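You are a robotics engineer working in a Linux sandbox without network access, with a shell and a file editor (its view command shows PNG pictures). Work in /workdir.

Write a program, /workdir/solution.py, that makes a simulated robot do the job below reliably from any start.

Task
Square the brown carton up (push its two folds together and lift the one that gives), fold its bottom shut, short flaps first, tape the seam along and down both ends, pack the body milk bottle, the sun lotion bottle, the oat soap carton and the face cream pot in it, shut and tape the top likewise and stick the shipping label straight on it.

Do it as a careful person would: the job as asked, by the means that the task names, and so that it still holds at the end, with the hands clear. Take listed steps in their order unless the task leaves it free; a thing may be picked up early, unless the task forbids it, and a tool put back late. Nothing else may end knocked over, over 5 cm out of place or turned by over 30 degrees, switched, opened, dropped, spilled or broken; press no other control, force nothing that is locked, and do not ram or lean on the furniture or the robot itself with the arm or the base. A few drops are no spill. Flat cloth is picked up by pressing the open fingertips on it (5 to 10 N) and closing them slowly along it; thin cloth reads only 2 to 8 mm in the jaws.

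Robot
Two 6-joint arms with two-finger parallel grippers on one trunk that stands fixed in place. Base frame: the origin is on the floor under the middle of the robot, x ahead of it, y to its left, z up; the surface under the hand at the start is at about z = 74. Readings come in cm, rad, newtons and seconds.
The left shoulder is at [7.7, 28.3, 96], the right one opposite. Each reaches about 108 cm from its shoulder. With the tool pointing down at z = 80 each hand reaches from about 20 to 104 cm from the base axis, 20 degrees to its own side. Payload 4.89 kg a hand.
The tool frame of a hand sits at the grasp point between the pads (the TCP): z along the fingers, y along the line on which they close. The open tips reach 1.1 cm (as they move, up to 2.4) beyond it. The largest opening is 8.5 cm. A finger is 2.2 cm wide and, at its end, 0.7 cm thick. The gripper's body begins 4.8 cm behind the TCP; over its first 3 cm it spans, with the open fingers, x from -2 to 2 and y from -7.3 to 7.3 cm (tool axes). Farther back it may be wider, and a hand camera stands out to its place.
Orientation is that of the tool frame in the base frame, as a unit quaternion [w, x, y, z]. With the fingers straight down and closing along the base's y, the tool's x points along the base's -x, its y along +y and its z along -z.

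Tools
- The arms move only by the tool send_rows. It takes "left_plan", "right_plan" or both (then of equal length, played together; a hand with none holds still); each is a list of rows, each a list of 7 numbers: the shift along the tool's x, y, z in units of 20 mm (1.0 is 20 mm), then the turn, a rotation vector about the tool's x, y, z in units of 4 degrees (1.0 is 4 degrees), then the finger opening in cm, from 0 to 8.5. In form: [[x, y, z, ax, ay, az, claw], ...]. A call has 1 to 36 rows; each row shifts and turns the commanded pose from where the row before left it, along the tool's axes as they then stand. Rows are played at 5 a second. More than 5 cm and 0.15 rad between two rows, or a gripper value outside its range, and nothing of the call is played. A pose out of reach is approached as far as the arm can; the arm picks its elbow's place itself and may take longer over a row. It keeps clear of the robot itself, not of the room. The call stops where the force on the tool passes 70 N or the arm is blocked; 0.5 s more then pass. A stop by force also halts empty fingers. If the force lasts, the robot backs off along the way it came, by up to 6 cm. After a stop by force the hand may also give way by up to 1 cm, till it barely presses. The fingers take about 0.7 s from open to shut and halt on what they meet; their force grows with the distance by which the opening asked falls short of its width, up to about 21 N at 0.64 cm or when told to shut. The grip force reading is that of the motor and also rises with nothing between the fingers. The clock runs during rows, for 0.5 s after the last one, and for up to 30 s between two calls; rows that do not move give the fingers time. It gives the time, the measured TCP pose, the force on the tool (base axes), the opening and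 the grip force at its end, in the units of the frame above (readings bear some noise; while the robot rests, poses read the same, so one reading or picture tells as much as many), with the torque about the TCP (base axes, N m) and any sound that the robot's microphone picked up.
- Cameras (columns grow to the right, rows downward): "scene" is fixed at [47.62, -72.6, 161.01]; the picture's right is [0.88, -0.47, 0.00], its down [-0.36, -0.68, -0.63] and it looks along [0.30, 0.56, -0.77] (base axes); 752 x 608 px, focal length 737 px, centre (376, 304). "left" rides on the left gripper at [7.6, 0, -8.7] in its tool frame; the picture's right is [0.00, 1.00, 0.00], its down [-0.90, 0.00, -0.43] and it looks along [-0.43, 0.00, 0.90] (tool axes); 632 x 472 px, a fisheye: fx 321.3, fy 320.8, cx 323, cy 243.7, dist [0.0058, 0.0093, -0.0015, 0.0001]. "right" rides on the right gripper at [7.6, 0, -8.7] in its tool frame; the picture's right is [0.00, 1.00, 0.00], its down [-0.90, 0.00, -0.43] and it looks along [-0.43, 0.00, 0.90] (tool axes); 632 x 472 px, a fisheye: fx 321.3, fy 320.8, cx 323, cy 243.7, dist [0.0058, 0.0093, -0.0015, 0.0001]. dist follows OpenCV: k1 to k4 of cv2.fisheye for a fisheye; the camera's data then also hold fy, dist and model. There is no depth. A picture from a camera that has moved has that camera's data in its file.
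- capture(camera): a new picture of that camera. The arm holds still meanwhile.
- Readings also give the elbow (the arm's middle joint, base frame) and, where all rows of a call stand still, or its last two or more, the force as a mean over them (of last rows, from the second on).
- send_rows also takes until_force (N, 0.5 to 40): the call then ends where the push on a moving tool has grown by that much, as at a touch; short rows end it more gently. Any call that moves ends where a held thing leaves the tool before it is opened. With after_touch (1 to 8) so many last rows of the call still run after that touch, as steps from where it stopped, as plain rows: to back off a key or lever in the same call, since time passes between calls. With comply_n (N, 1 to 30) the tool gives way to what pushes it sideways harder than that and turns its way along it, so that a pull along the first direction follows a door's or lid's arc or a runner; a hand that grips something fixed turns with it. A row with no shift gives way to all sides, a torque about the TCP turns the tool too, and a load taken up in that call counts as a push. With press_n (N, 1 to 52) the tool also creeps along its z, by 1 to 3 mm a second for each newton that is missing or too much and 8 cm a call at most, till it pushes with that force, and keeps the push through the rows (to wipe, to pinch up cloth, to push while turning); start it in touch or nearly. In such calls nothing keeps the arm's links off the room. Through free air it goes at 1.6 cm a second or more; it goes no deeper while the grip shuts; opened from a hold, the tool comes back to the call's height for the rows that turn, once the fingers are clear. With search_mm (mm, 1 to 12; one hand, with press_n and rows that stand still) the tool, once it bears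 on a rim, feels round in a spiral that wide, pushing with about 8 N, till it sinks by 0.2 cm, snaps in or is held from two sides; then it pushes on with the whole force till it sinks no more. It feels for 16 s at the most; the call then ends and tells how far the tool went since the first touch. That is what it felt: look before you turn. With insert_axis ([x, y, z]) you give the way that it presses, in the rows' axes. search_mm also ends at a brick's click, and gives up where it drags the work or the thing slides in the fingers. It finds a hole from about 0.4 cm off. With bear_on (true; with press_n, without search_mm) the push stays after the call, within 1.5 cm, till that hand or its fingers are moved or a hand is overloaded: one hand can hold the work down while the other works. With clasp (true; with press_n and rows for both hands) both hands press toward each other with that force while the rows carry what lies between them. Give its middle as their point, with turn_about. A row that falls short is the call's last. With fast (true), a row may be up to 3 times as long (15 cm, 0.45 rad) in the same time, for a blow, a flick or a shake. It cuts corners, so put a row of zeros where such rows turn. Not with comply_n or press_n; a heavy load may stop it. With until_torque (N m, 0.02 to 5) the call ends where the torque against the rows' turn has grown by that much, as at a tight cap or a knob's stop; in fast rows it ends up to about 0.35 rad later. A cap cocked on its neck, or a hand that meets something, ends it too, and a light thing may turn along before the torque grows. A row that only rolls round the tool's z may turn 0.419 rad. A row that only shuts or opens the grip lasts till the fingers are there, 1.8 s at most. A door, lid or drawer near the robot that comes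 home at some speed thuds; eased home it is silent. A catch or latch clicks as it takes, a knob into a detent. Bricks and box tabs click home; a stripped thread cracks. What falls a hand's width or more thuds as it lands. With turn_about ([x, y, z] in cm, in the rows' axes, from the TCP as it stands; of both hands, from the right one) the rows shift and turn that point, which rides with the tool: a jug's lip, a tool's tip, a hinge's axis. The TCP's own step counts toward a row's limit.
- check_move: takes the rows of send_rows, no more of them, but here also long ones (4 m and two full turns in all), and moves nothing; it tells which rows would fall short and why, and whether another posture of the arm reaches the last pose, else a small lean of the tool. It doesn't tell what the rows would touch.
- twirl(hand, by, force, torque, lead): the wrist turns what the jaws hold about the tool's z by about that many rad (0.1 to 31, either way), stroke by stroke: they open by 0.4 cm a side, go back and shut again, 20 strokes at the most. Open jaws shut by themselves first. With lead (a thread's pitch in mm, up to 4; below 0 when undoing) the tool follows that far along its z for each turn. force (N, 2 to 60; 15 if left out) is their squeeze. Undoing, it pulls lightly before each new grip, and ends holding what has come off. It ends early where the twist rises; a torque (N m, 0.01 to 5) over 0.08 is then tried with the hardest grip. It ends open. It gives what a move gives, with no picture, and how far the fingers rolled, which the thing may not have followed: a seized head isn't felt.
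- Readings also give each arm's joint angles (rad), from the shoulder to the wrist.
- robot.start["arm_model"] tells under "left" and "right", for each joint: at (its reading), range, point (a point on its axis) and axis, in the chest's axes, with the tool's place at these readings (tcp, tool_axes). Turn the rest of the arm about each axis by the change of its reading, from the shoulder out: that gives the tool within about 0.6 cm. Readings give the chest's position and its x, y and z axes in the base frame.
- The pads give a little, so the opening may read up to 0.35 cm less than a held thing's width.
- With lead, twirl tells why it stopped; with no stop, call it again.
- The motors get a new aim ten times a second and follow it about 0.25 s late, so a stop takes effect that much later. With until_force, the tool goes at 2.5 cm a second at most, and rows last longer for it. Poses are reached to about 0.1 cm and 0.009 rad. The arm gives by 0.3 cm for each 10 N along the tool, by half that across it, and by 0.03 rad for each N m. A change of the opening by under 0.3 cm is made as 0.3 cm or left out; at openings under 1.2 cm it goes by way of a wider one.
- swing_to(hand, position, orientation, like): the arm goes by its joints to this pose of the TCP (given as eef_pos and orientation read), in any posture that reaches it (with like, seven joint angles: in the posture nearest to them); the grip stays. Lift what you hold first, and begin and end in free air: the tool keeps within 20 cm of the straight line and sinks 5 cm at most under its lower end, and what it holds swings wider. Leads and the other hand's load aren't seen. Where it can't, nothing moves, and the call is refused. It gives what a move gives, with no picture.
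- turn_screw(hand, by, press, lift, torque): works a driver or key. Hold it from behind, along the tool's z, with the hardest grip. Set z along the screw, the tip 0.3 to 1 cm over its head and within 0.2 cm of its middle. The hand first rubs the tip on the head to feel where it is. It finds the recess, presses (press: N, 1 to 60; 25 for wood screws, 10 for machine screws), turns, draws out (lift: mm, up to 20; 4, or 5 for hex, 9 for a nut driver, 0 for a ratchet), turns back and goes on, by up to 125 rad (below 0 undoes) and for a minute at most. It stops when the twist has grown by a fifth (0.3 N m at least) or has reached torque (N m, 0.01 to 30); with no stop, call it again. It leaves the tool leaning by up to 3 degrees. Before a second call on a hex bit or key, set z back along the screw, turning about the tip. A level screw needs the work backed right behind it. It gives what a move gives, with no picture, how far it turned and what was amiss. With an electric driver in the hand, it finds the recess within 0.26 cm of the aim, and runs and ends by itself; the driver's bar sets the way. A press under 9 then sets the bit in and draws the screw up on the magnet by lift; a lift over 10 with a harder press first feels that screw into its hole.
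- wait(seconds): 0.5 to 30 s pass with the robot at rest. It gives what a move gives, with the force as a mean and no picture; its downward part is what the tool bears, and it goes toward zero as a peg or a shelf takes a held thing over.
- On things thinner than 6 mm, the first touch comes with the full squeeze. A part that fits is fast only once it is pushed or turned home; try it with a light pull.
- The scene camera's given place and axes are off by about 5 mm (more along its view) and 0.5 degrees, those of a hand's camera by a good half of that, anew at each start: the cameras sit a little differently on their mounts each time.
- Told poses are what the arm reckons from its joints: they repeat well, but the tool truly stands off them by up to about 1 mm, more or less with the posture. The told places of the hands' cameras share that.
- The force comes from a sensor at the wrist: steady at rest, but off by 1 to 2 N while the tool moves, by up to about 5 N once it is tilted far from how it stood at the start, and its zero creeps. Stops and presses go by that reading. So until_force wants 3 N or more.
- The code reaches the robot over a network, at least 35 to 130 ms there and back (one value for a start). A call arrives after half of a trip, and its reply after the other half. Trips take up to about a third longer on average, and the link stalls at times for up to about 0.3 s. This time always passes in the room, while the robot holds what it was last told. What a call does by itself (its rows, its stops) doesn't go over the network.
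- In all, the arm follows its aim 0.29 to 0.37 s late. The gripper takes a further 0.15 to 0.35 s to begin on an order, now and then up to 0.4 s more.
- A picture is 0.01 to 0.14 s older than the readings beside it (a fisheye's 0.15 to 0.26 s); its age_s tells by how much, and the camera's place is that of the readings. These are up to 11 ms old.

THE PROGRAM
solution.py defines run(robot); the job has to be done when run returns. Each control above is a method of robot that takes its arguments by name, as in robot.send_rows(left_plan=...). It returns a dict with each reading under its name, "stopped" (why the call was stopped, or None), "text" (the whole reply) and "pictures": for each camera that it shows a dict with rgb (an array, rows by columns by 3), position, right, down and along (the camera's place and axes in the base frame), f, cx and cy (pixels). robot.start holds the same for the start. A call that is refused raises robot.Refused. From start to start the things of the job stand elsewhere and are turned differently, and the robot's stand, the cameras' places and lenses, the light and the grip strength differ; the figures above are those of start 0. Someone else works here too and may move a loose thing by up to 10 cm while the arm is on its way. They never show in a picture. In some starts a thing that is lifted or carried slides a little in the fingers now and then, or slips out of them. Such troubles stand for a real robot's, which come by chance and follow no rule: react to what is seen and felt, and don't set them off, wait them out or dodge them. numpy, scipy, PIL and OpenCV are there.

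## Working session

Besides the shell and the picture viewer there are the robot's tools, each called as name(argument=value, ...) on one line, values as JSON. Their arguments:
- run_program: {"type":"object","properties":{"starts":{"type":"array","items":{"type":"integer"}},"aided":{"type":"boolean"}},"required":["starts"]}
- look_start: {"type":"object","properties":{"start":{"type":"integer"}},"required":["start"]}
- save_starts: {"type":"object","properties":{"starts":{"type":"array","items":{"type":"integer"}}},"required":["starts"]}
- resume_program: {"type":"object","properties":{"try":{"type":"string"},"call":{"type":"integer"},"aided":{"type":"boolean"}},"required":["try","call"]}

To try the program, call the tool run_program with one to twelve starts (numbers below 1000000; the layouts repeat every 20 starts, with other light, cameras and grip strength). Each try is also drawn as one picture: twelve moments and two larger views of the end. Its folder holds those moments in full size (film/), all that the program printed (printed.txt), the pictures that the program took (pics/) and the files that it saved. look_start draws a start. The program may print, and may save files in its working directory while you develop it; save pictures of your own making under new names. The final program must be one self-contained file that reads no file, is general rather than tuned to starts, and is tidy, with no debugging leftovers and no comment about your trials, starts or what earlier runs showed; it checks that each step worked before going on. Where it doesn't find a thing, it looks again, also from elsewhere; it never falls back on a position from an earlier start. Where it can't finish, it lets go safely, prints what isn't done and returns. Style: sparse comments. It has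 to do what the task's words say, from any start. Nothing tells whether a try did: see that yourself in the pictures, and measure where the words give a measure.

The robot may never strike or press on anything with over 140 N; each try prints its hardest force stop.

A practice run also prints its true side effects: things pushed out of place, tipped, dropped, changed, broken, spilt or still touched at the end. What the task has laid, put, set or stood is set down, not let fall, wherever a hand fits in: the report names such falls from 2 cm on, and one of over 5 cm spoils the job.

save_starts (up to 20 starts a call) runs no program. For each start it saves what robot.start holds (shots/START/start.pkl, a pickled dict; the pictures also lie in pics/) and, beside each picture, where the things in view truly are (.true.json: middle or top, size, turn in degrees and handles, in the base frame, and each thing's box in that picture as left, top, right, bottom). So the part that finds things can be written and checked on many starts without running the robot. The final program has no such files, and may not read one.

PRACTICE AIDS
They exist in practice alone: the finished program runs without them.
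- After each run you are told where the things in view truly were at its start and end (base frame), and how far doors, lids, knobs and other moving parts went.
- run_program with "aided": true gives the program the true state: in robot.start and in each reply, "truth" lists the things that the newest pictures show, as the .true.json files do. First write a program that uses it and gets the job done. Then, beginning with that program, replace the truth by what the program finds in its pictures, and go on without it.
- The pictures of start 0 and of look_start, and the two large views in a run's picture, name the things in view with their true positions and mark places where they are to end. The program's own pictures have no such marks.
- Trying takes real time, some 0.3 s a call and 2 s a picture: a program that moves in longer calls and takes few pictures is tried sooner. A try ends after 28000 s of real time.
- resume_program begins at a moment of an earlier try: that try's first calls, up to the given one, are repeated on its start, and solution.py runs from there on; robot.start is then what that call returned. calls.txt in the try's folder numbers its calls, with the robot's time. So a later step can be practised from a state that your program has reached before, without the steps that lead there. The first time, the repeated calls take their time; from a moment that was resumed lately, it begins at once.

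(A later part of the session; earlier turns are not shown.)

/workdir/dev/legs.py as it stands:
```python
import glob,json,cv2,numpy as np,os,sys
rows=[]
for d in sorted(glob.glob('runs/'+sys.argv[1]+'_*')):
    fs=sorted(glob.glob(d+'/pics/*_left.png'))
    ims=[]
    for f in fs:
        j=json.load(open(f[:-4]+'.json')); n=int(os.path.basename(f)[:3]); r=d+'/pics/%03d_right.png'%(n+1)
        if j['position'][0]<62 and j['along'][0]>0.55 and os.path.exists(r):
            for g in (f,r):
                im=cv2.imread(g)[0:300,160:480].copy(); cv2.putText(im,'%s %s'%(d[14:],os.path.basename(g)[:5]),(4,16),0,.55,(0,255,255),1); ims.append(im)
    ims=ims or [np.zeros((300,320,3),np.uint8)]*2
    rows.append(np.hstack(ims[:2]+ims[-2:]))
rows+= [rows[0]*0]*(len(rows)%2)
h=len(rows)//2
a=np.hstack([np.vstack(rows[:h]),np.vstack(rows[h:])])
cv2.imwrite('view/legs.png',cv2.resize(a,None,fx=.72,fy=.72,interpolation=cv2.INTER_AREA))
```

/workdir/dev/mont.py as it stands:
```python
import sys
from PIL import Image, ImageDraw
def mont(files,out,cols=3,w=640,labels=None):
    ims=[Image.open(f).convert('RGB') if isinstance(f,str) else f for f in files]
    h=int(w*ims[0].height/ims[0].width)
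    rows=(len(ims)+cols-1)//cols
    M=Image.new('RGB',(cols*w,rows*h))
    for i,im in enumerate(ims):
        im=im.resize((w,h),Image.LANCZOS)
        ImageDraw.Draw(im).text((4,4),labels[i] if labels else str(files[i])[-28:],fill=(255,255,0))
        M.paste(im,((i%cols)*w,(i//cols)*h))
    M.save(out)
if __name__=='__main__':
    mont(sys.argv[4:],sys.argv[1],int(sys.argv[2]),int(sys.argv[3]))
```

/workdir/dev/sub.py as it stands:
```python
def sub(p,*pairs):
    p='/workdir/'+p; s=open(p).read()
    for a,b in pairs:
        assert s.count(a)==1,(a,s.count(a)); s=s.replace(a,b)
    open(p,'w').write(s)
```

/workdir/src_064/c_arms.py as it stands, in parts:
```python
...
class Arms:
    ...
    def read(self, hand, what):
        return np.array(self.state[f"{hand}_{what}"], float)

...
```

View /workdir/view/t.png

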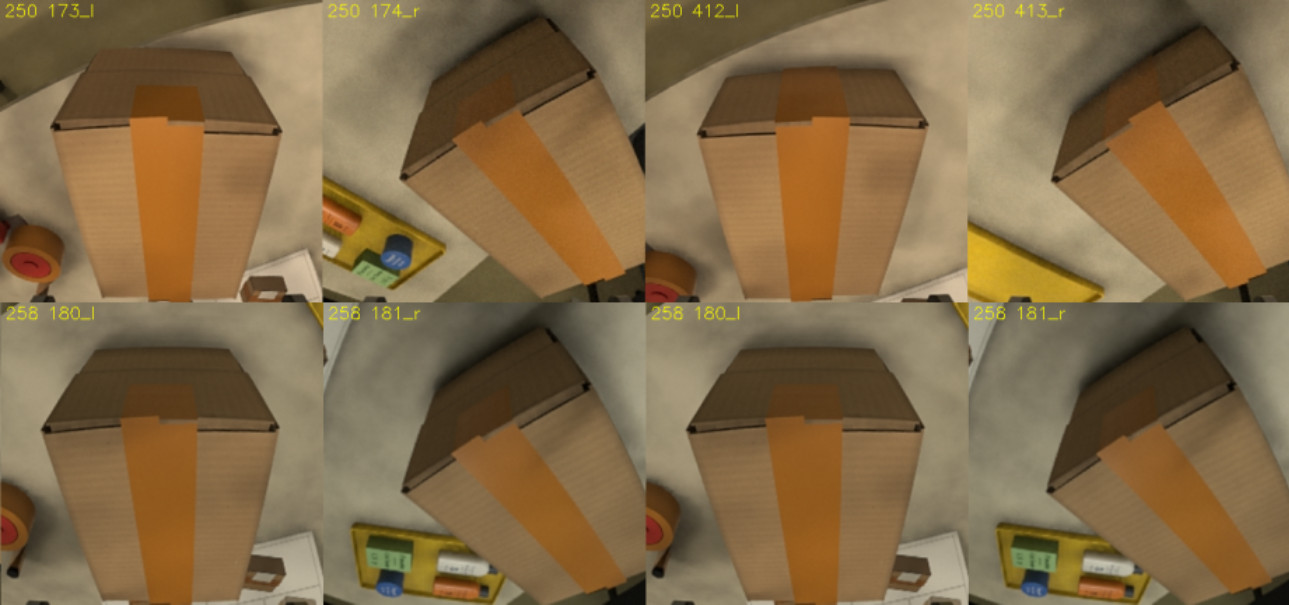

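```bash
cd /workdir && python3 - <<'EOF'
exec(open('dev/sub.py').read())
sub('dev/legs.py',("r=d+'/pics/%03d_right.png'%(n+1)","al=sorted(glob.glob(d+'/pics/*.png'))+['']; r=al[al.index(f)+1]"),("os.path.exists(r)","'right' in r and j['position'][2]>100"))
EOF
ls runs/064_start258/pics/4[12]*.png; python3 dev/mont.py view/m.png 6 310 $(ls runs/064_start258/pics/*.png | awk -F'[/_]' '$5>=419 && $5<=421') $(ls runs/064_start254/pics/*.png | awk -F'[/_]' '$5>=176 && $5<=200') $(ls runs/064_start259/pics/*.png | awk -F'[/_]' '$5>=360 && $5<=508')
```

```text
runs/064_start258/pics/415_left.png
runs/064_start258/pics/416_right.png
runs/064_start258/pics/419_left.png
runs/064_start258/pics/421_right.png
runs/064_start258/pics/424_left.png
runs/064_start258/pics/425_right.png
runs/064_start258/pics/429_right.png
```

View /workdir/view/m.png

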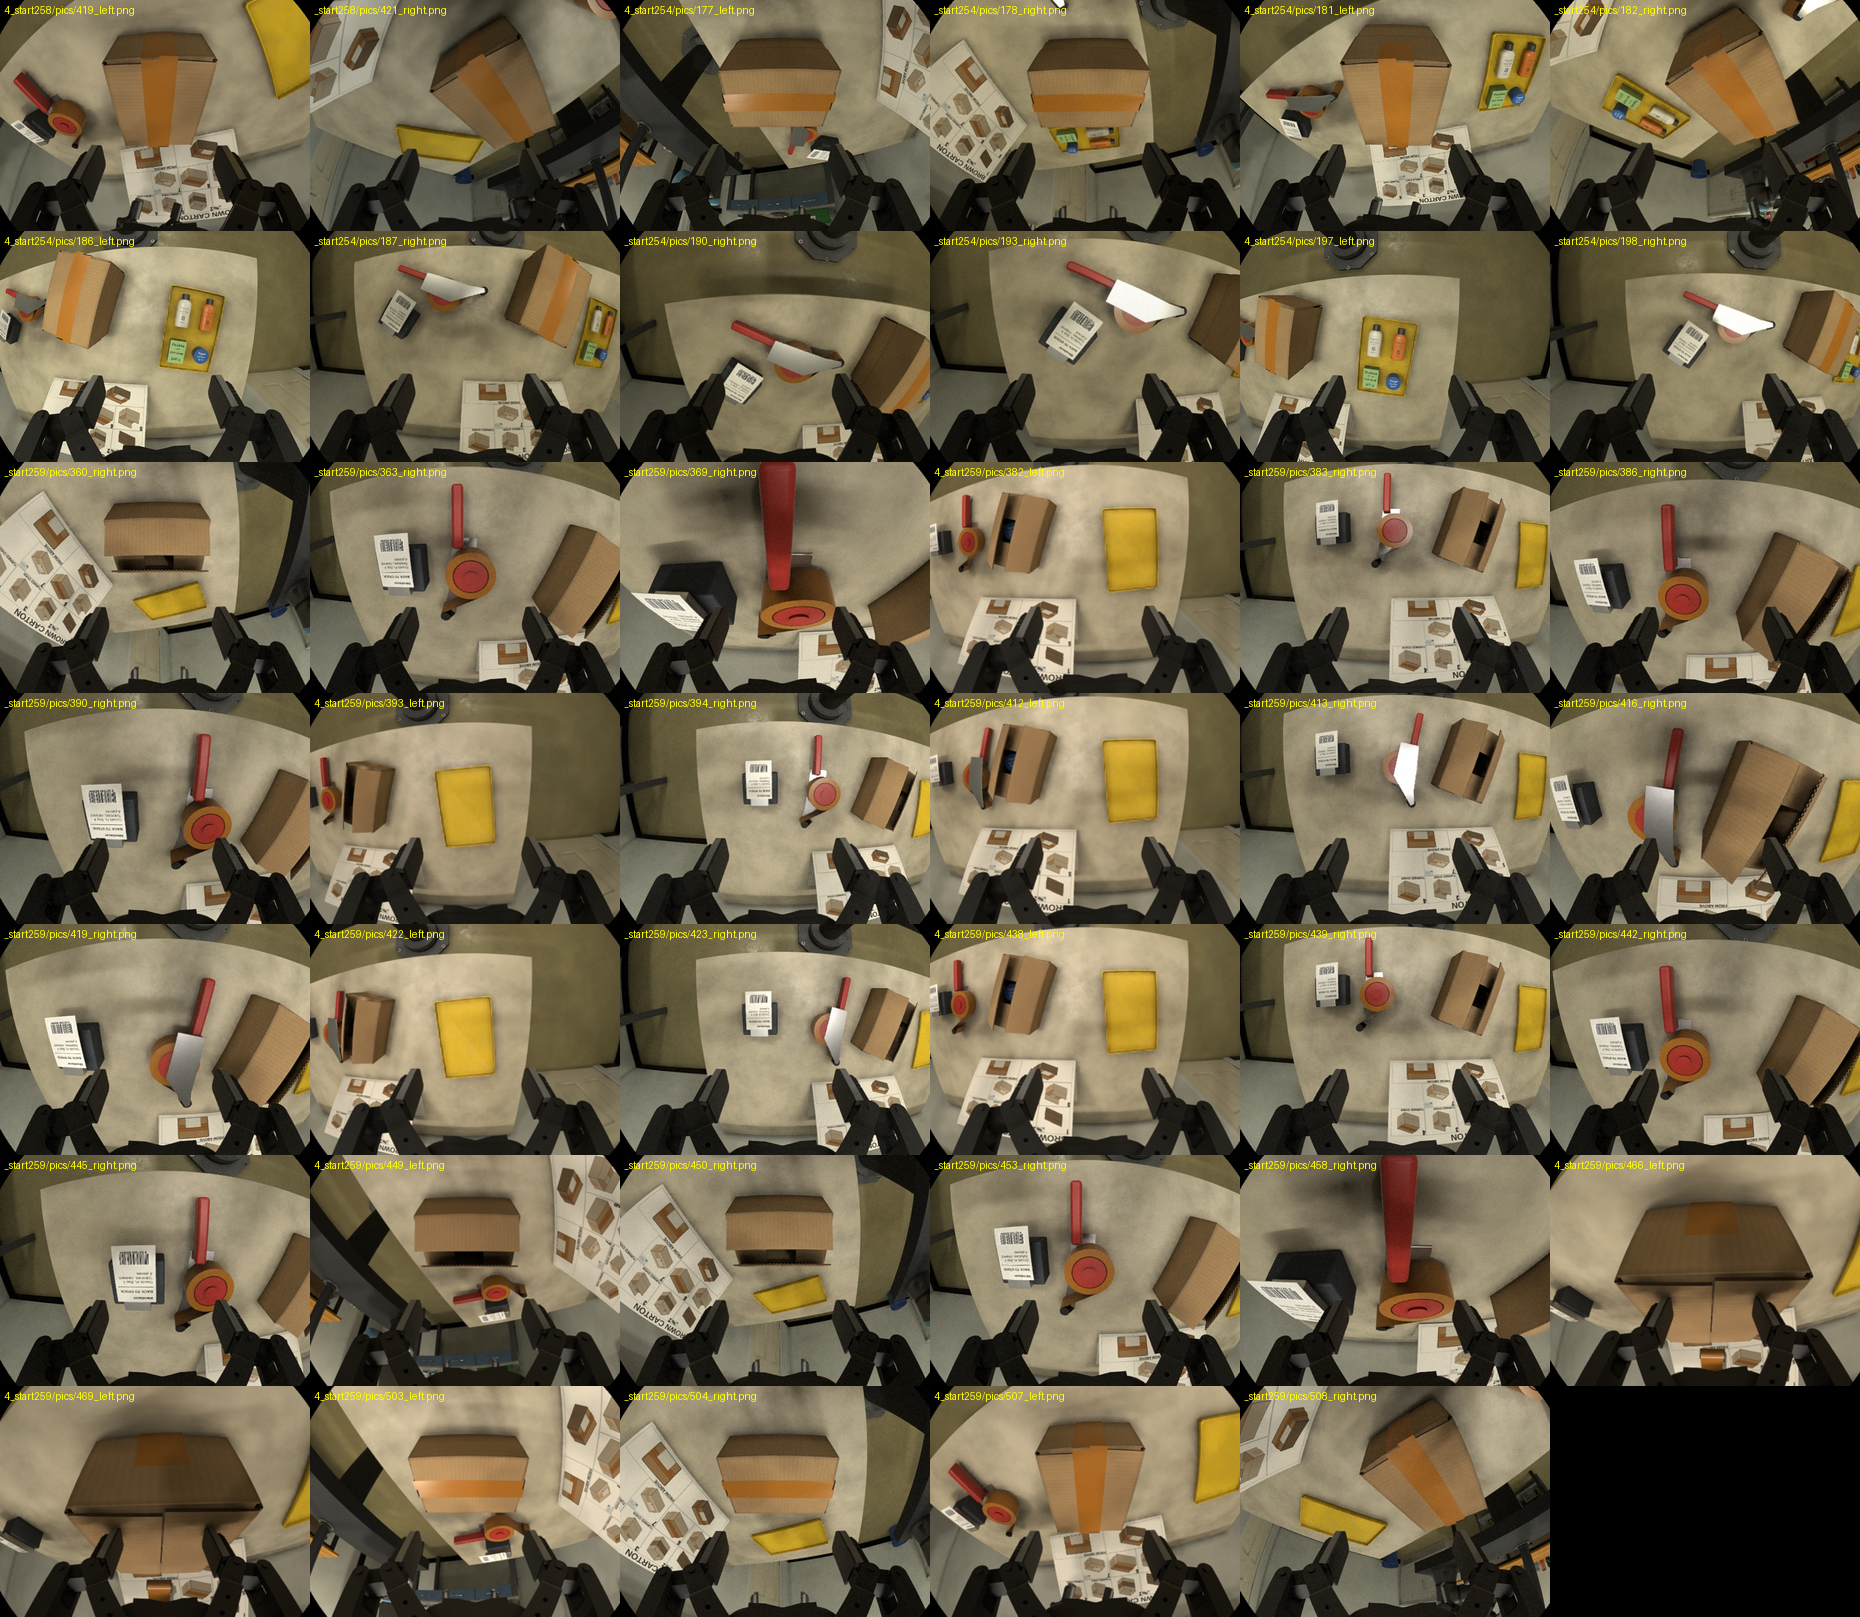

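run_program(starts=[260,261,262,263,264,265,266,267,268,269])

```text
start 260: the program ran to its end; ended at 1543 s after 880 calls; force stops 0; side effects: none; picture: runs/065_start260/film.png
truly, at the start (base frame, cm): brown carton middle [74.5, 5.7, 74.2], turned -61.0 degrees; body milk bottle middle [78.8, 45.1, 75.7], turned -87.0 degrees; brown carton inside top [70.6, 3.5, 81.8], turned -61.0 degrees; sun lotion bottle middle [79.3, 36.7, 75.7], turned -87.0 degrees; oat soap carton middle [64.8, 44.4, 75.9], turned -87.0 degrees; face cream pot middle [65.2, 36.0, 76.4], turned -87.0 degrees; shipping label middle [73.2, -47.4, 81.5], turned -62.0 degrees; brown carton front bottom flap middle [66.8, 1.3, 74.2], turned to 0.0 degrees (shut 90.0, open 0.0); brown carton back bottom flap middle [74.1, -11.8, 75.1], turned to 0.0 degrees (shut 90.0, open 0.0); brown carton left bottom flap middle [65.4, 4.6, 74.8], turned to 0.0 degrees (shut 90.0, open 0.0); brown carton back wall middle [81.9, -7.4, 75.1], turned to 178.0 degrees (shut 90.0, open 0.0); brown carton left wall middle [72.8, 8.7, 74.8], turned to 2.0 degrees (shut 90.0, open 0.0); yellow kit tray middle [72.5, 40.6, 74.9], turned -87.0 degrees; red tape gun middle [79.0, -26.9, 76.9], turned -9.0 degrees; brown carton front top flap middle [82.2, 10.0, 74.2], turned to 0.0 degrees (shut 90.0, open 0.0); brown carton left top flap middle [80.2, 12.9, 74.8], turned to 0.0 degrees (shut 90.0, open 0.0)
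truly, at the end (base frame, cm): brown carton middle [63.3, -7.2, 79.2], turned 159.0 degrees; shipping label middle [65.1, -2.7, 84.5], turned -111.0 degrees; brown carton back top flap middle [66.8, 3.8, 84.3], turned to 90.2 degrees (shut 90.0, open 0.0); brown carton front top flap middle [64.6, -3.6, 84.3], turned to 90.2 degrees (shut 90.0, open 0.0); brown carton left top flap middle [72.6, -2.6, 83.9], turned to 89.9 degrees (shut 90.0, open 0.0); brown carton right top flap middle [58.9, 2.9, 83.9], turned to 89.9 degrees (shut 90.0, open 0.0); brown carton back wall middle [68.2, 7.4, 79.2], turned to 92.4 degrees (shut 90.0, open 0.0); red tape gun middle [79.4, -27.0, 76.9], turned -10.0 degrees; brown carton left wall middle [76.2, -3.8, 79.2], turned to 87.6 degrees (shut 90.0, open 0.0)
truly, parts that move: brown carton front bottom flap turns from 90 (shut) to 0 (open) degrees: 0 at the start, 0 to 90.3 on the way, 90 at the end; brown carton back bottom flap turns from 90 (shut) to 0 (open) degrees: 0 at the start, 0 to 90.3 on the way, 90 at the end; brown carton left bottom flap turns from 90 (shut) to 0 (open) degrees: 0 at the start, -0.1 to 147.3 on the way, 89.7 at the end; brown carton back wall turns from 90 (shut) to 0 (open) degrees: 178 at the start, 45 to 178 on the way, 92.4 at the end; brown carton left wall turns from 90 (shut) to 0 (open) degrees: 2 at the start, 2 to 135 on the way, 87.6 at the end; brown carton front top flap turns from 90 (shut) to 0 (open) degrees: 0 at the start, -105.4 to 90.3 on the way, 90.2 at the end; brown carton left top flap turns from 90 (shut) to 0 (open) degrees: 0 at the start, 0 to 146.5 on the way, 89.9 at the end; brown carton back top flap turns from 90 (shut) to 0 (open) degrees: 0 at the start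, -105 to 90.3 on the way, 90.2 at the end
Trying again: the thing slipped out of the fingers
Trying again: the arm keeps stopping
Trying again: the arm keeps stopping
Trying again: the arm keeps stopping
Trying again: the arm keeps stopping
Could not put the tape gun back: the arm keeps stopping.
Trying again: the thing slipped out of the fingers
Trying again: the arm keeps stopping
Trying again: the arm keeps stopping
Trying again: the arm keeps stopping
Trying again: the arm keeps stopping
The carton is packed, taped and labelled.

start 261: the program ran to its end; ended at 934 s after 446 calls; force stops 0; side effects: none; picture: runs/065_start261/film.png
truly, at the start (base frame, cm): brown carton middle [62.9, 5.1, 74.2], turned -64.0 degrees; body milk bottle middle [71.4, 31.4, 75.7], turned 138.0 degrees; brown carton inside top [58.9, 3.1, 81.8], turned -64.0 degrees; sun lotion bottle middle [65.2, 37.0, 75.7], turned 138.0 degrees; oat soap carton middle [80.8, 41.8, 75.9], turned 138.0 degrees; face cream pot middle [74.6, 47.4, 76.4], turned 138.0 degrees; shipping label middle [60.9, -48.5, 81.5], turned -78.0 degrees; brown carton back bottom flap middle [61.4, -12.3, 75.1], turned to 0.0 degrees (shut 90.0, open 0.0); brown carton front bottom flap middle [54.9, 1.2, 74.2], turned to 0.0 degrees (shut 90.0, open 0.0); brown carton left bottom flap middle [53.7, 4.5, 74.8], turned to 0.0 degrees (shut 90.0, open 0.0); brown carton back wall middle [69.4, -8.4, 75.1], turned to 178.0 degrees (shut 90.0, open 0.0); brown carton left wall middle [61.4, 8.2, 74.8], turned to 2.0 degrees (shut 90.0, open 0.0); brown carton back top flap middle [77.4, -4.5, 75.1], turned to 0.0 degrees (shut 90.0, open 0.0); yellow kit tray middle [72.7, 39.0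, 74.9], turned 138.0 degrees; brown carton front top flap middle [70.9, 9.0, 74.2], turned to 0.0 degrees (shut 90.0, open 0.0); red tape gun middle [66.0, -30.6, 76.9], turned 10.0 degrees
truly, at the end (base frame, cm): brown carton middle [57.8, -6.8, 79.2], turned 160.0 degrees; shipping label middle [59.3, -2.4, 84.5], turned -110.0 degrees; brown carton back top flap middle [61.2, 4.2, 84.3], turned to 90.3 degrees (shut 90.0, open 0.0); brown carton left top flap middle [67.0, -2.2, 83.9], turned to 90.0 degrees (shut 90.0, open 0.0); brown carton front top flap middle [59.1, -3.2, 84.3], turned to 90.3 degrees (shut 90.0, open 0.0); brown carton right top flap middle [53.3, 3.2, 83.9], turned to 90.0 degrees (shut 90.0, open 0.0); brown carton back wall middle [62.5, 7.8, 79.2], turned to 92.5 degrees (shut 90.0, open 0.0); red tape gun middle [65.9, -30.5, 76.9], turned 10.0 degrees; brown carton left wall middle [70.6, -3.4, 79.2], turned to 87.5 degrees (shut 90.0, open 0.0)
truly, parts that move: brown carton back bottom flap turns from 90 (shut) to 0 (open) degrees: 0 at the start, 0 to 90.4 on the way, 90 at the end; brown carton front bottom flap turns from 90 (shut) to 0 (open) degrees: 0 at the start, 0 to 90.4 on the way, 90 at the end; brown carton left bottom flap turns from 90 (shut) to 0 (open) degrees: 0 at the start, -0.3 to 151.3 on the way, 89.7 at the end; brown carton back wall turns from 90 (shut) to 0 (open) degrees: 178 at the start, 45.2 to 178 on the way, 92.5 at the end; brown carton left wall turns from 90 (shut) to 0 (open) degrees: 2 at the start, 2 to 134.8 on the way, 87.5 at the end; brown carton back top flap turns from 90 (shut) to 0 (open) degrees: 0 at the start, -105.6 to 90.3 on the way, 90.3 at the end; brown carton front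 top flap turns from 90 (shut) to 0 (open) degrees: 0 at the start, -105.9 to 90.3 on the way, 90.3 at the end; brown carton left top flap turns from 90 (shut) to 0 (open) degrees: 0 at the start, 0 to 146.3 on the way, 90 at the end
Trying again: the thing slipped out of the fingers
The carton is packed, taped and labelled.

start 262: the program ran to its end; ended at 892 s after 413 calls; force stops 0; side effects: none; picture: runs/065_start262/film.png
truly, at the start (base frame, cm): brown carton middle [57.5, 10.9, 74.2], turned -75.0 degrees; body milk bottle middle [67.9, 41.9, 75.7], turned -153.0 degrees; brown carton inside top [53.2, 9.7, 81.8], turned -75.0 degrees; sun lotion bottle middle [60.4, 38.2, 75.7], turned -153.0 degrees; oat soap carton middle [61.6, 54.5, 75.9], turned -153.0 degrees; face cream pot middle [54.1, 50.7, 76.4], turned -153.0 degrees; shipping label middle [55.0, -43.9, 81.5], turned -92.0 degrees; brown carton back wall middle [61.3, -3.6, 75.1], turned to 178.0 degrees (shut 90.0, open 0.0); brown carton back top flap middle [69.9, -1.3, 75.1], turned to 0.0 degrees (shut 90.0, open 0.0); yellow kit tray middle [61.2, 45.9, 74.9], turned -153.0 degrees; red tape gun middle [56.3, -25.0, 76.9], turned 13.0 degrees; brown carton back bottom flap middle [52.7, -5.9, 75.1], turned to 0.0 degrees (shut 90.0, open 0.0); brown carton front top flap middle [66.0, 13.2, 74.2], turned to 0.0 degrees (shut 90.0, open 0.0); brown carton front bottom flap middle [48.9, 8.6, 74.2], turned to 0.0 degrees (shut 90.0, open 0.0); brown carton left wall middle [56.6, 14.3, 74.8], turned to 2.0 degrees (shut 90.0, open 0.0); brown carton left top flap middle [64.8, 16.4, 74.8], turned to 0.0 degrees (shut 90.0, open 0.0)
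truly, at the end (base frame, cm): brown carton middle [57.4, -6.2, 79.2], turned 160.0 degrees; shipping label middle [59.3, -1.9, 84.5], turned -110.0 degrees; brown carton back top flap middle [61.0, 4.8, 84.3], turned to 90.3 degrees (shut 90.0, open 0.0); brown carton left top flap middle [66.7, -1.4, 83.9], turned to 90.0 degrees (shut 90.0, open 0.0); brown carton front top flap middle [58.7, -2.6, 84.3], turned to 90.3 degrees (shut 90.0, open 0.0); brown carton back wall middle [62.3, 8.4, 79.2], turned to 91.2 degrees (shut 90.0, open 0.0); brown carton right top flap middle [52.9, 3.7, 83.9], turned to 90.0 degrees (shut 90.0, open 0.0); red tape gun middle [56.2, -24.6, 76.9], turned 12.0 degrees; brown carton left wall middle [70.4, -2.6, 79.2], turned to 88.8 degrees (shut 90.0, open 0.0)
truly, parts that move: brown carton back wall turns from 90 (shut) to 0 (open) degrees: 178 at the start, 45 to 178 on the way, 91.2 at the end; brown carton back top flap turns from 90 (shut) to 0 (open) degrees: 0 at the start, -107.5 to 90.3 on the way, 90.3 at the end; brown carton back bottom flap turns from 90 (shut) to 0 (open) degrees: 0 at the start, 0 to 90.4 on the way, 90 at the end; brown carton front top flap turns from 90 (shut) to 0 (open) degrees: 0 at the start, -104.8 to 90.3 on the way, 90.3 at the end; brown carton front bottom flap turns from 90 (shut) to 0 (open) degrees: 0 at the start, 0 to 90.4 on the way, 90 at the end; brown carton left wall turns from 90 (shut) to 0 (open) degrees: 2 at the start, 2 to 135 on the way, 88.8 at the end; brown carton left top flap turns from 90 (shut) to 0 (open) degrees: 0 at the start, 0 to 146.7 on the way, 90 at the end; brown carton left bottom flap turns from 90 (shut) to 0 (open) degrees: 0 at the start,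 -0.2 to 149.7 on the way, 89.7 at the end
The carton is packed, taped and labelled.

start 263: the program ran to its end; ended at 870 s after 412 calls; force stops 0; side effects: none; picture: runs/065_start263/film.png
truly, at the start (base frame, cm): brown carton middle [64.4, 21.7, 74.2], turned -34.0 degrees; body milk bottle middle [69.8, 50.4, 75.7], turned 83.0 degrees; brown carton inside top [62.0, 18.0, 81.8], turned -34.0 degrees; sun lotion bottle middle [70.7, 58.8, 75.7], turned 83.0 degrees; oat soap carton middle [83.7, 48.8, 75.9], turned 83.0 degrees; face cream pot middle [84.7, 57.2, 76.4], turned 83.0 degrees; shipping label middle [60.2, -33.0, 81.5], turned -95.0 degrees; brown carton front bottom flap middle [59.5, 14.3, 74.2], turned to 0.0 degrees (shut 90.0, open 0.0); brown carton left bottom flap middle [56.8, 16.6, 74.8], turned to 0.0 degrees (shut 90.0, open 0.0); brown carton back bottom flap middle [72.0, 6.0, 75.1], turned to 0.0 degrees (shut 90.0, open 0.0); red tape gun middle [65.8, -13.5, 76.9], turned 23.0 degrees; brown carton left wall middle [61.5, 23.7, 74.8], turned to 2.0 degrees (shut 90.0, open 0.0); brown carton back wall middle [76.9, 13.4, 75.1], turned to 178.0 degrees (shut 90.0, open 0.0); yellow kit tray middle [76.8, 53.9, 74.9], turned 83.0 degrees; brown carton left top flap middle [66.2, 30.8, 74.8], turned to 0.0 degrees (shut 90.0, open 0.0); brown carton front top flap middle [69.3, 29.1, 74.2], turned to 0.0 degrees (shut 90.0, open 0.0)
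truly, at the end (base frame, cm): brown carton middle [60.9, 2.0, 79.2], turned 160.0 degrees; shipping label middle [62.4, 6.3, 84.5], turned -109.0 degrees; brown carton back top flap middle [64.1, 13.1, 84.3], turned to 90.2 degrees (shut 90.0, open 0.0); brown carton left top flap middle [70.0, 6.7, 83.9], turned to 89.9 degrees (shut 90.0, open 0.0); brown carton front top flap middle [62.2, 5.6, 84.3], turned to 90.2 degrees (shut 90.0, open 0.0); brown carton right top flap middle [56.3, 11.9, 83.9], turned to 90.3 degrees (shut 90.0, open 0.0); brown carton back wall middle [65.4, 16.7, 79.2], turned to 92.6 degrees (shut 90.0, open 0.0); brown carton left wall middle [73.7, 5.6, 79.2], turned to 87.4 degrees (shut 90.0, open 0.0); red tape gun middle [65.9, -13.4, 76.9], turned 26.0 degrees; label feeder middle [62.7, -33.2, 77.7], turned -95.0 degrees; brown carton right wall middle [52.6, 13.1, 79.2], turned to 87.4 degrees (shut 90.0, open 0.0)
truly, parts that move: brown carton front bottom flap turns from 90 (shut) to 0 (open) degrees: 0 at the start, 0 to 90.3 on the way, 90 at the end; brown carton left bottom flap turns from 90 (shut) to 0 (open) degrees: 0 at the start, 0 to 150.1 on the way, 89.7 at the end; brown carton back bottom flap turns from 90 (shut) to 0 (open) degrees: 0 at the start, 0 to 90.3 on the way, 90 at the end; brown carton left wall turns from 90 (shut) to 0 (open) degrees: 2 at the start, 2 to 135 on the way, 87.4 at the end; brown carton back wall turns from 90 (shut) to 0 (open) degrees: 178 at the start, 45 to 178 on the way, 92.6 at the end; brown carton left top flap turns from 90 (shut) to 0 (open) degrees: 0 at the start, 0 to 147 on the way, 89.9 at the end; brown carton front top flap turns from 90 (shut) to 0 (open)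 degrees: 0 at the start, -106.1 to 90.3 on the way, 90.2 at the end; brown carton back top flap turns from 90 (shut) to 0 (open) degrees: 0 at the start, -106.5 to 90.3 on the way, 90.2 at the end
The carton is packed, taped and labelled.

start 264: the program ran to its end; ended at 882 s after 423 calls; force stops 0; side effects: none; picture: runs/065_start264/film.png
truly, at the start (base frame, cm): brown carton middle [62.6, 7.0, 74.2], turned -94.0 degrees; body milk bottle middle [72.1, 38.3, 75.7], turned -167.0 degrees; brown carton inside top [58.1, 7.4, 81.8], turned -94.0 degrees; sun lotion bottle middle [63.9, 36.4, 75.7], turned -167.0 degrees; oat soap carton middle [69.0, 52.0, 75.9], turned -167.0 degrees; face cream pot middle [60.8, 50.1, 76.4], turned -167.0 degrees; shipping label middle [60.1, -43.4, 81.5], turned -86.0 degrees; yellow kit tray middle [66.5, 43.8, 74.9], turned -167.0 degrees; brown carton back bottom flap middle [52.6, -7.3, 75.1], turned to 0.0 degrees (shut 90.0, open 0.0); brown carton back wall middle [61.4, -7.9, 75.1], turned to 178.0 degrees (shut 90.0, open 0.0); brown carton right bottom flap middle [52.7, -10.8, 74.4], turned to -0.0 degrees (shut 90.0, open 0.0); brown carton right wall middle [61.2, -11.5, 74.4], turned to 2.0 degrees (shut 90.0, open 0.0); brown carton back top flap middle [70.3, -8.6, 75.1], turned to 0.0 degrees (shut 90.0, open 0.0); brown carton front bottom flap middle [53.7, 7.7, 74.2], turned to 0.0 degrees (shut 90.0, open 0.0); brown carton left bottom flap middle [54.4, 11.2, 74.8], turned to 0.0 degrees (shut 90.0, open 0.0); brown carton left wall middle [62.9, 10.5, 74.8], turned to 2.0 degrees (shut 90.0, open 0.0)
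truly, at the end (base frame, cm): brown carton middle [57.7, -6.7, 79.2], turned 159.0 degrees; shipping label middle [59.5, -2.4, 84.5], turned -112.0 degrees; brown carton back top flap middle [61.3, 4.3, 84.3], turned to 90.3 degrees (shut 90.0, open 0.0); brown carton left top flap middle [67.0, -2.2, 83.9], turned to 89.9 degrees (shut 90.0, open 0.0); brown carton front top flap middle [59.1, -3.1, 84.3], turned to 90.2 degrees (shut 90.0, open 0.0); brown carton right top flap middle [53.3, 3.4, 83.9], turned to 89.9 degrees (shut 90.0, open 0.0); red tape gun middle [69.5, -26.5, 76.9], turned 3.0 degrees; brown carton back wall middle [62.6, 7.9, 79.2], turned to 92.3 degrees (shut 90.0, open 0.0); brown carton left wall middle [70.6, -3.4, 79.2], turned to 87.7 degrees (shut 90.0, open 0.0)
truly, parts that move: brown carton back bottom flap turns from 90 (shut) to 0 (open) degrees: 0 at the start, 0 to 90.4 on the way, 90 at the end; brown carton back wall turns from 90 (shut) to 0 (open) degrees: 178 at the start, 45 to 178 on the way, 92.3 at the end; brown carton right bottom flap turns from 90 (shut) to 0 (open) degrees: -0 at the start, -0.2 to 148.9 on the way, 89.7 at the end; brown carton right wall turns from 90 (shut) to 0 (open) degrees: 2 at the start, 2 to 135 on the way, 87.7 at the end; brown carton back top flap turns from 90 (shut) to 0 (open) degrees: 0 at the start, -106.2 to 90.3 on the way, 90.3 at the end; brown carton front bottom flap turns from 90 (shut) to 0 (open) degrees: 0 at the start, 0 to 90.3 on the way, 90 at the end; brown carton left bottom flap turns from 90 (shut) to 0 (open) degrees: 0 at the start, -0.3 to 148.2 on the way, 89.7 at the end; brown carton left wall turns from 90 (shut) to 0 (open) degrees: 2 at the start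, 2 to 135 on the way, 87.7 at the end
The carton is packed, taped and labelled.

start 265: the program ran to its end; ended at 425 s after 210 calls; force stops 0; side effects: none; picture: runs/065_start265/film.png
truly, at the start (base frame, cm): body milk bottle middle [62.4, 37.9, 75.7], turned 120.0 degrees; brown carton inside top [60.0, 14.7, 81.8], turned -110.0 degrees; sun lotion bottle middle [58.2, 45.1, 75.7], turned 120.0 degrees; oat soap carton middle [74.6, 44.9, 75.9], turned 120.0 degrees; face cream pot middle [70.4, 52.1, 76.4], turned 120.0 degrees; shipping label middle [63.2, -39.1, 81.5], turned -115.0 degrees; brown carton back wall middle [59.0, -0.9, 75.1], turned to 178.0 degrees (shut 90.0, open 0.0); brown carton back bottom flap middle [50.6, 2.2, 75.1], turned to 0.0 degrees (shut 90.0, open 0.0); brown carton right wall middle [57.8, -4.2, 74.4], turned to 2.0 degrees (shut 90.0, open 0.0); brown carton right bottom flap middle [49.8, -1.2, 74.4], turned to -0.0 degrees (shut 90.0, open 0.0); brown carton back top flap middle [67.3, -3.9, 75.1], turned to 0.0 degrees (shut 90.0, open 0.0); brown carton right top flap middle [65.7, -7.1, 74.4], turned to -0.0 degrees (shut 90.0, open 0.0); brown carton left bottom flap middle [57.4, 19.4, 74.8], turned to 0.0 degrees (shut 90.0, open 0.0); yellow kit tray middle [66.0, 44.8, 74.9], turned 120.0 degrees; brown carton front bottom flap middle [55.9, 16.3, 74.2], turned to 0.0 degrees (shut 90.0, open 0.0); brown carton left wall middle [65.4, 16.5, 74.8], turned to 2.0 degrees (shut 90.0, open 0.0)
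truly, at the end (base frame, cm): brown carton middle [55.6, -7.2, 86.6], turned -20.0 degrees; body milk bottle middle [62.4, 37.9, 75.7], turned 120.0 degrees; brown carton inside top [58.2, 0.0, 91.1], turned -20.0 degrees; sun lotion bottle middle [58.2, 45.1, 75.7], turned 120.0 degrees; oat soap carton middle [74.6, 44.9, 75.9], turned 120.0 degrees; face cream pot middle [70.4, 52.1, 76.4], turned 120.0 degrees; shipping label middle [63.2, -39.1, 81.5], turned -115.0 degrees; brown carton front bottom flap middle [56.7, -4.3, 94.0], turned to 53.2 degrees (shut 90.0, open 0.0); brown carton right bottom flap middle [65.5, -2.5, 91.3], turned to 90.2 degrees (shut 90.0, open 0.0); brown carton right wall middle [69.1, -3.9, 86.6], turned to 87.4 degrees (shut 90.0, open 0.0); brown carton left bottom flap middle [51.6, 2.3, 91.3], turned to 89.6 degrees (shut 90.0, open 0.0); brown carton back bottom flap middle [60.4, 4.1, 94.0], turned to 53.3 degrees (shut 90.0, open 0.0); red tape gun middle [69.0, -27.7, 76.9], turned 17.0 degrees; brown carton front top flap middle [55.7, -7.1, 77.8], turned to 1.5 degrees (shut 90.0, open 0.0); label feeder middle [65.5, -40.2, 77.7], turned -115.0 degrees; brown carton left wall middle [48.0, 3.7, 86.6], turned to 87.4 degrees (shut 90.0, open 0.0)
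truly, parts that move: brown carton back wall turns from 90 (shut) to 0 (open) degrees: 178 at the start, 45 to 178 on the way, 92.6 at the end; brown carton back bottom flap turns from 90 (shut) to 0 (open) degrees: 0 at the start, 0 to 90.3 on the way, 53.3 at the end; brown carton right wall turns from 90 (shut) to 0 (open) degrees: 2 at the start, 2 to 135 on the way, 87.4 at the end; brown carton right bottom flap turns from 90 (shut) to 0 (open) degrees: -0 at the start, -0.4 to 149.4 on the way, 90.2 at the end; brown carton back top flap turns from 90 (shut) to 0 (open) degrees: 0 at the start, 0 to 1.6 on the way, 1.4 at the end; brown carton right top flap turns from 90 (shut) to 0 (open) degrees: -0 at the start, -0 to 0.1 on the way, 0.1 at the end; brown carton left bottom flap turns from 90 (shut) to 0 (open) degrees: 0 at the start, -0.3 to 147.7 on the way, 89.6 at the end; brown carton front bottom flap turns from 90 (shut) to 0 (open) degrees: 0 at the start, 0 to 90.3 on the way, 53.2 at the end
Trying again: the thing slipped out of the fingers
Trying again: the end of the tape gun's handle wasn't free
Trying again: the end of the tape gun's handle wasn't free
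Trying again: the end of the tape gun's handle wasn't free
Could not tape the bottom: the end of the tape gun's handle wasn't free.
Not done: tape the bottom; put the tape gun back; tip the carton on its end; set it upright; spread the top flaps; pack the body milk bottle; pack the sun lotion bottle; pack the oat soap carton; pack the face cream pot; fold the top's short flaps; fold the top's long flaps; tape the top; put the tape gun back; lay the label on; press the label down; take the hands away.

start 266: the program ran to its end; ended at 1106 s after 518 calls; force stops 0; side effects: none; picture: runs/065_start266/film.png
truly, at the start (base frame, cm): brown carton middle [65.6, 1.6, 74.2], turned -116.0 degrees; body milk bottle middle [67.1, 38.4, 75.7], turned -2.0 degrees; brown carton inside top [61.6, 3.6, 81.8], turned -116.0 degrees; sun lotion bottle middle [75.5, 38.1, 75.7], turned -2.0 degrees; oat soap carton middle [66.7, 24.3, 75.9], turned -2.0 degrees; face cream pot middle [75.1, 24.1, 76.4], turned -2.0 degrees; shipping label middle [62.3, -50.9, 81.5], turned -83.0 degrees; brown carton back wall middle [58.9, -11.8, 75.1], turned to 178.0 degrees (shut 90.0, open 0.0); brown carton back top flap middle [66.9, -15.8, 75.1], turned to 0.0 degrees (shut 90.0, open 0.0); yellow kit tray middle [71.1, 31.7, 74.9], turned -2.0 degrees; red tape gun middle [67.5, -32.5, 76.9], turned 14.0 degrees; brown carton back bottom flap middle [51.0, -7.9, 75.1], turned to 0.0 degrees (shut 90.0, open 0.0); brown carton left bottom flap middle [59.5, 8.5, 74.8], turned to 0.0 degrees (shut 90.0, open 0.0); brown carton front top flap middle [73.5, -2.3, 74.2], turned to 0.0 degrees (shut 90.0, open 0.0); brown carton left wall middle [67.1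, 4.8, 74.8], turned to 2.0 degrees (shut 90.0, open 0.0); brown carton front bottom flap middle [57.6, 5.5, 74.2], turned to 0.0 degrees (shut 90.0, open 0.0)
truly, at the end (base frame, cm): brown carton middle [56.6, -6.7, 79.2], turned 160.0 degrees; shipping label middle [58.3, -2.2, 84.5], turned -111.0 degrees; brown carton left top flap middle [65.8, -2.1, 83.9], turned to 90.0 degrees (shut 90.0, open 0.0); brown carton back top flap middle [60.0, 4.4, 84.3], turned to 90.3 degrees (shut 90.0, open 0.0); brown carton front top flap middle [57.9, -3.1, 84.3], turned to 90.3 degrees (shut 90.0, open 0.0); brown carton back wall middle [61.3, 8.0, 79.2], turned to 92.5 degrees (shut 90.0, open 0.0); red tape gun middle [68.3, -34.3, 76.9], turned 0.0 degrees; brown carton left wall middle [69.4, -3.2, 79.2], turned to 87.5 degrees (shut 90.0, open 0.0); brown carton right top flap middle [52.1, 3.4, 83.9], turned to 90.0 degrees (shut 90.0, open 0.0); yellow kit tray middle [71.1, 31.7, 74.9], turned -2.0 degrees
truly, parts that move: brown carton back wall turns from 90 (shut) to 0 (open) degrees: 178 at the start, 45 to 178 on the way, 92.5 at the end; brown carton back top flap turns from 90 (shut) to 0 (open) degrees: 0 at the start, -105.6 to 90.3 on the way, 90.3 at the end; brown carton back bottom flap turns from 90 (shut) to 0 (open) degrees: 0 at the start, 0 to 90.3 on the way, 90 at the end; brown carton left bottom flap turns from 90 (shut) to 0 (open) degrees: 0 at the start, -0.1 to 151.1 on the way, 89.7 at the end; brown carton front top flap turns from 90 (shut) to 0 (open) degrees: 0 at the start, -105.4 to 90.3 on the way, 90.3 at the end; brown carton left wall turns from 90 (shut) to 0 (open) degrees: 2 at the start, 2 to 135 on the way,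 87.5 at the end; brown carton front bottom flap turns from 90 (shut) to 0 (open) degrees: 0 at the start, -0.1 to 90.4 on the way, 90 at the end; brown carton left top flap turns from 90 (shut) to 0 (open) degrees: 0 at the start, 0 to 146.3 on the way, 90 at the end
Trying again: the thing slipped out of the fingers
Trying again: the thing slipped out of the fingers
The carton is packed, taped and labelled.

start 267: the program ran to its end; ended at 860 s after 414 calls; force stops 0; side effects: none; picture: runs/065_start267/film.png
truly, at the start (base frame, cm): brown carton middle [56.7, 2.3, 74.2], turned -72.0 degrees; body milk bottle middle [64.1, 24.9, 75.7], turned 84.0 degrees; brown carton inside top [52.4, 0.9, 81.8], turned -72.0 degrees; sun lotion bottle middle [65.0, 33.2, 75.7], turned 84.0 degrees; oat soap carton middle [78.1, 23.4, 75.9], turned 84.0 degrees; face cream pot middle [79.0, 31.8, 76.4], turned 84.0 degrees; shipping label middle [67.5, -53.2, 81.5], turned -70.0 degrees; brown carton back wall middle [61.3, -12.0, 75.1], turned to 178.0 degrees (shut 90.0, open 0.0); brown carton back bottom flap middle [52.8, -14.7, 75.1], turned to 0.0 degrees (shut 90.0, open 0.0); brown carton right wall middle [62.4, -15.4, 74.4], turned to 2.0 degrees (shut 90.0, open 0.0); brown carton right bottom flap middle [54.3, -18.0, 74.4], turned to -0.0 degrees (shut 90.0, open 0.0); brown carton back top flap middle [69.7, -9.3, 75.1], turned to 0.0 degrees (shut 90.0, open 0.0); brown carton right top flap middle [70.5, -12.7, 74.4], turned to -0.0 degrees (shut 90.0, open 0.0); yellow kit tray middle [71.1, 28.4, 74.9], turned 84.0 degrees; red tape gun middle [62.7, -34.8, 76.9], turned -3.0 degrees; brown carton front bottom flap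 middle [48.2, -0.5, 74.2], turned to 0.0 degrees (shut 90.0, open 0.0)
truly, at the end (base frame, cm): brown carton middle [57.9, -6.7, 79.2], turned 159.0 degrees; shipping label middle [59.5, -2.4, 84.5], turned -111.0 degrees; brown carton back top flap middle [61.5, 4.3, 84.3], turned to 90.3 degrees (shut 90.0, open 0.0); brown carton left top flap middle [67.2, -2.2, 83.9], turned to 90.0 degrees (shut 90.0, open 0.0); brown carton front top flap middle [59.3, -3.1, 84.3], turned to 90.3 degrees (shut 90.0, open 0.0); brown carton right top flap middle [53.6, 3.4, 83.9], turned to 90.0 degrees (shut 90.0, open 0.0); brown carton back wall middle [62.8, 7.9, 79.2], turned to 92.5 degrees (shut 90.0, open 0.0); brown carton left wall middle [70.8, -3.4, 79.2], turned to 87.5 degrees (shut 90.0, open 0.0); red tape gun middle [62.9, -34.8, 76.9], turned -2.0 degrees; yellow kit tray middle [71.1, 28.4, 74.9], turned 84.0 degrees
truly, parts that move: brown carton back wall turns from 90 (shut) to 0 (open) degrees: 178 at the start, 45.6 to 178 on the way, 92.5 at the end; brown carton back bottom flap turns from 90 (shut) to 0 (open) degrees: 0 at the start, 0 to 90.3 on the way, 90 at the end; brown carton right wall turns from 90 (shut) to 0 (open) degrees: 2 at the start, 2 to 134.4 on the way, 87.5 at the end; brown carton right bottom flap turns from 90 (shut) to 0 (open) degrees: -0 at the start, -0.3 to 149.5 on the way, 89.7 at the end; brown carton back top flap turns from 90 (shut) to 0 (open) degrees: 0 at the start, -106.1 to 90.3 on the way, 90.3 at the end; brown carton right top flap turns from 90 (shut) to 0 (open) degrees: -0 at the start, -0 to 148.6 on the way, 90 at the end; brown carton front bottom flap turns from 90 (shut) to 0 (open) degrees: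 0 at the start, 0 to 90.3 on the way, 90 at the end; brown carton left wall turns from 90 (shut) to 0 (open) degrees: 2 at the start, 2 to 134.4 on the way, 87.5 at the end
The carton is packed, taped and labelled.

start 268: the program ran to its end; ended at 859 s after 412 calls; force stops 0; side effects: none; picture: runs/065_start268/film.png
truly, at the start (base frame, cm): brown carton middle [54.8, 6.2, 74.2], turned -90.0 degrees; body milk bottle middle [70.2, 44.4, 75.7], turned -35.0 degrees; brown carton inside top [50.3, 6.2, 81.8], turned -90.0 degrees; sun lotion bottle middle [77.1, 39.6, 75.7], turned -35.0 degrees; oat soap carton middle [62.2, 32.8, 75.9], turned -35.0 degrees; face cream pot middle [69.1, 28.0, 76.4], turned -35.0 degrees; shipping label middle [56.3, -44.0, 81.5], turned -90.0 degrees; brown carton back wall middle [54.8, -8.8, 75.1], turned to 178.0 degrees (shut 90.0, open 0.0); brown carton right wall middle [54.8, -12.3, 74.4], turned to 2.0 degrees (shut 90.0, open 0.0); brown carton back bottom flap middle [45.9, -8.8, 75.1], turned to 0.0 degrees (shut 90.0, open 0.0); red tape gun middle [56.8, -29.5, 76.9], turned 0.0 degrees; brown carton back top flap middle [63.7, -8.8, 75.1], turned to 0.0 degrees (shut 90.0, open 0.0); yellow kit tray middle [69.9, 36.6, 74.9], turned -35.0 degrees; brown carton front bottom flap middle [45.9, 6.2, 74.2], turned to 0.0 degrees (shut 90.0, open 0.0); brown carton front top flap middle [63.7, 6.2, 74.2], turned to 0.0 degrees (shut 90.0, open 0.0); brown carton left wall middle [54.8, 9.7, 74.8], turned to 2.0 degrees (shut 90.0, open 0.0)
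truly, at the end (base frame, cm): brown carton middle [57.9, -6.6, 79.2], turned 160.0 degrees; shipping label middle [59.5, -2.4, 84.5], turned -110.0 degrees; brown carton back top flap middle [61.3, 4.5, 84.3], turned to 90.3 degrees (shut 90.0, open 0.0); brown carton left top flap middle [67.1, -2.0, 83.9], turned to 90.0 degrees (shut 90.0, open 0.0); brown carton front top flap middle [59.2, -3.0, 84.3], turned to 90.3 degrees (shut 90.0, open 0.0); brown carton right top flap middle [53.4, 3.4, 83.9], turned to 90.0 degrees (shut 90.0, open 0.0); brown carton back wall middle [62.6, 8.0, 79.2], turned to 92.5 degrees (shut 90.0, open 0.0); red tape gun middle [56.8, -29.2, 76.9], turned 0.0 degrees; brown carton left wall middle [70.7, -3.1, 79.2], turned to 87.5 degrees (shut 90.0, open 0.0)
truly, parts that move: brown carton back wall turns from 90 (shut) to 0 (open) degrees: 178 at the start, 45 to 178 on the way, 92.5 at the end; brown carton right wall turns from 90 (shut) to 0 (open) degrees: 2 at the start, 2 to 135 on the way, 87.5 at the end; brown carton back bottom flap turns from 90 (shut) to 0 (open) degrees: 0 at the start, 0 to 90.4 on the way, 90 at the end; brown carton back top flap turns from 90 (shut) to 0 (open) degrees: 0 at the start, -106.5 to 90.3 on the way, 90.3 at the end; brown carton front bottom flap turns from 90 (shut) to 0 (open) degrees: 0 at the start, 0 to 90.4 on the way, 90 at the end; brown carton front top flap turns from 90 (shut) to 0 (open) degrees: 0 at the start, -105.3 to 90.3 on the way, 90.3 at the end; brown carton left wall turns from 90 (shut) to 0 (open) degrees: 2 at the start, 2 to 135 on the way, 87.5 at the end; brown carton left bottom flap turns from 90 (shut) to 0 (open) degrees: 0 at the start, 0 to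 149.6 on the way, 89.7 at the end
The carton is packed, taped and labelled.

start 269: the program ran to its end; ended at 851 s after 402 calls; force stops 0; side effects: none; picture: runs/065_start269/film.png
truly, at the start (base frame, cm): brown carton middle [57.1, 3.0, 74.2], turned -88.0 degrees; body milk bottle middle [53.7, 43.9, 75.7], turned 20.0 degrees; brown carton inside top [52.7, 2.9, 81.8], turned -88.0 degrees; sun lotion bottle middle [61.7, 46.7, 75.7], turned 20.0 degrees; oat soap carton middle [58.4, 30.6, 75.9], turned 20.0 degrees; face cream pot middle [66.3, 33.5, 76.4], turned 20.0 degrees; shipping label middle [57.6, -44.8, 81.5], turned -101.0 degrees; brown carton back wall middle [57.5, -12.0, 75.1], turned to 178.0 degrees (shut 90.0, open 0.0); brown carton back bottom flap middle [48.7, -12.2, 75.1], turned to 0.0 degrees (shut 90.0, open 0.0); brown carton back top flap middle [66.4, -11.7, 75.1], turned to 0.0 degrees (shut 90.0, open 0.0); brown carton front bottom flap middle [48.2, 2.7, 74.2], turned to 0.0 degrees (shut 90.0, open 0.0); yellow kit tray middle [59.9, 39.1, 74.9], turned 20.0 degrees; red tape gun middle [63.9, -29.9, 76.9], turned -1.0 degrees; brown carton left wall middle [57.0, 6.5, 74.8], turned to 2.0 degrees (shut 90.0, open 0.0); brown carton left bottom flap middle [48.5, 6.3, 74.8], turned to 0.0 degrees (shut 90.0, open 0.0); brown carton front top flap middle [66.0, 3.2, 74.2], turned to 0.0 degrees (shut 90.0, open 0.0)
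truly, at the end (base frame, cm): brown carton middle [59.3, -7.0, 79.2], turned 161.0 degrees; shipping label middle [60.8, -2.7, 84.5], turned -109.0 degrees; brown carton back top flap middle [62.5, 4.1, 84.3], turned to 90.3 degrees (shut 90.0, open 0.0); brown carton front top flap middle [60.6, -3.4, 84.3], turned to 90.3 degrees (shut 90.0, open 0.0); brown carton left top flap middle [68.4, -2.2, 83.9], turned to 90.0 degrees (shut 90.0, open 0.0); brown carton right top flap middle [54.6, 2.9, 83.9], turned to 90.1 degrees (shut 90.0, open 0.0); brown carton back wall middle [63.8, 7.7, 79.2], turned to 92.6 degrees (shut 90.0, open 0.0); red tape gun middle [64.2, -29.2, 76.9], turned 0.0 degrees; brown carton left wall middle [72.1, -3.3, 79.2], turned to 87.4 degrees (shut 90.0, open 0.0)
truly, parts that move: brown carton back wall turns from 90 (shut) to 0 (open) degrees: 178 at the start, 45 to 178 on the way, 92.6 at the end; brown carton back bottom flap turns from 90 (shut) to 0 (open) degrees: 0 at the start, 0 to 90.3 on the way, 90 at the end; brown carton back top flap turns from 90 (shut) to 0 (open) degrees: 0 at the start, -106.4 to 90.3 on the way, 90.3 at the end; brown carton front bottom flap turns from 90 (shut) to 0 (open) degrees: 0 at the start, 0 to 90.3 on the way, 90 at the end; brown carton left wall turns from 90 (shut) to 0 (open) degrees: 2 at the start, 2 to 135 on the way, 87.4 at the end; brown carton left bottom flap turns from 90 (shut) to 0 (open) degrees: 0 at the start, -0.3 to 149.8 on the way, 89.7 at the end; brown carton front top flap turns from 90 (shut) to 0 (open) degrees: 0 at the start, -105.4 to 90.3 on the way, 90.3 at the end; brown carton left top flap turns from 90 (shut) to 0 (open) degrees: 0 at the start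, 0 to 146.2 on the way, 90 at the end
The carton is packed, taped and labelled.
```

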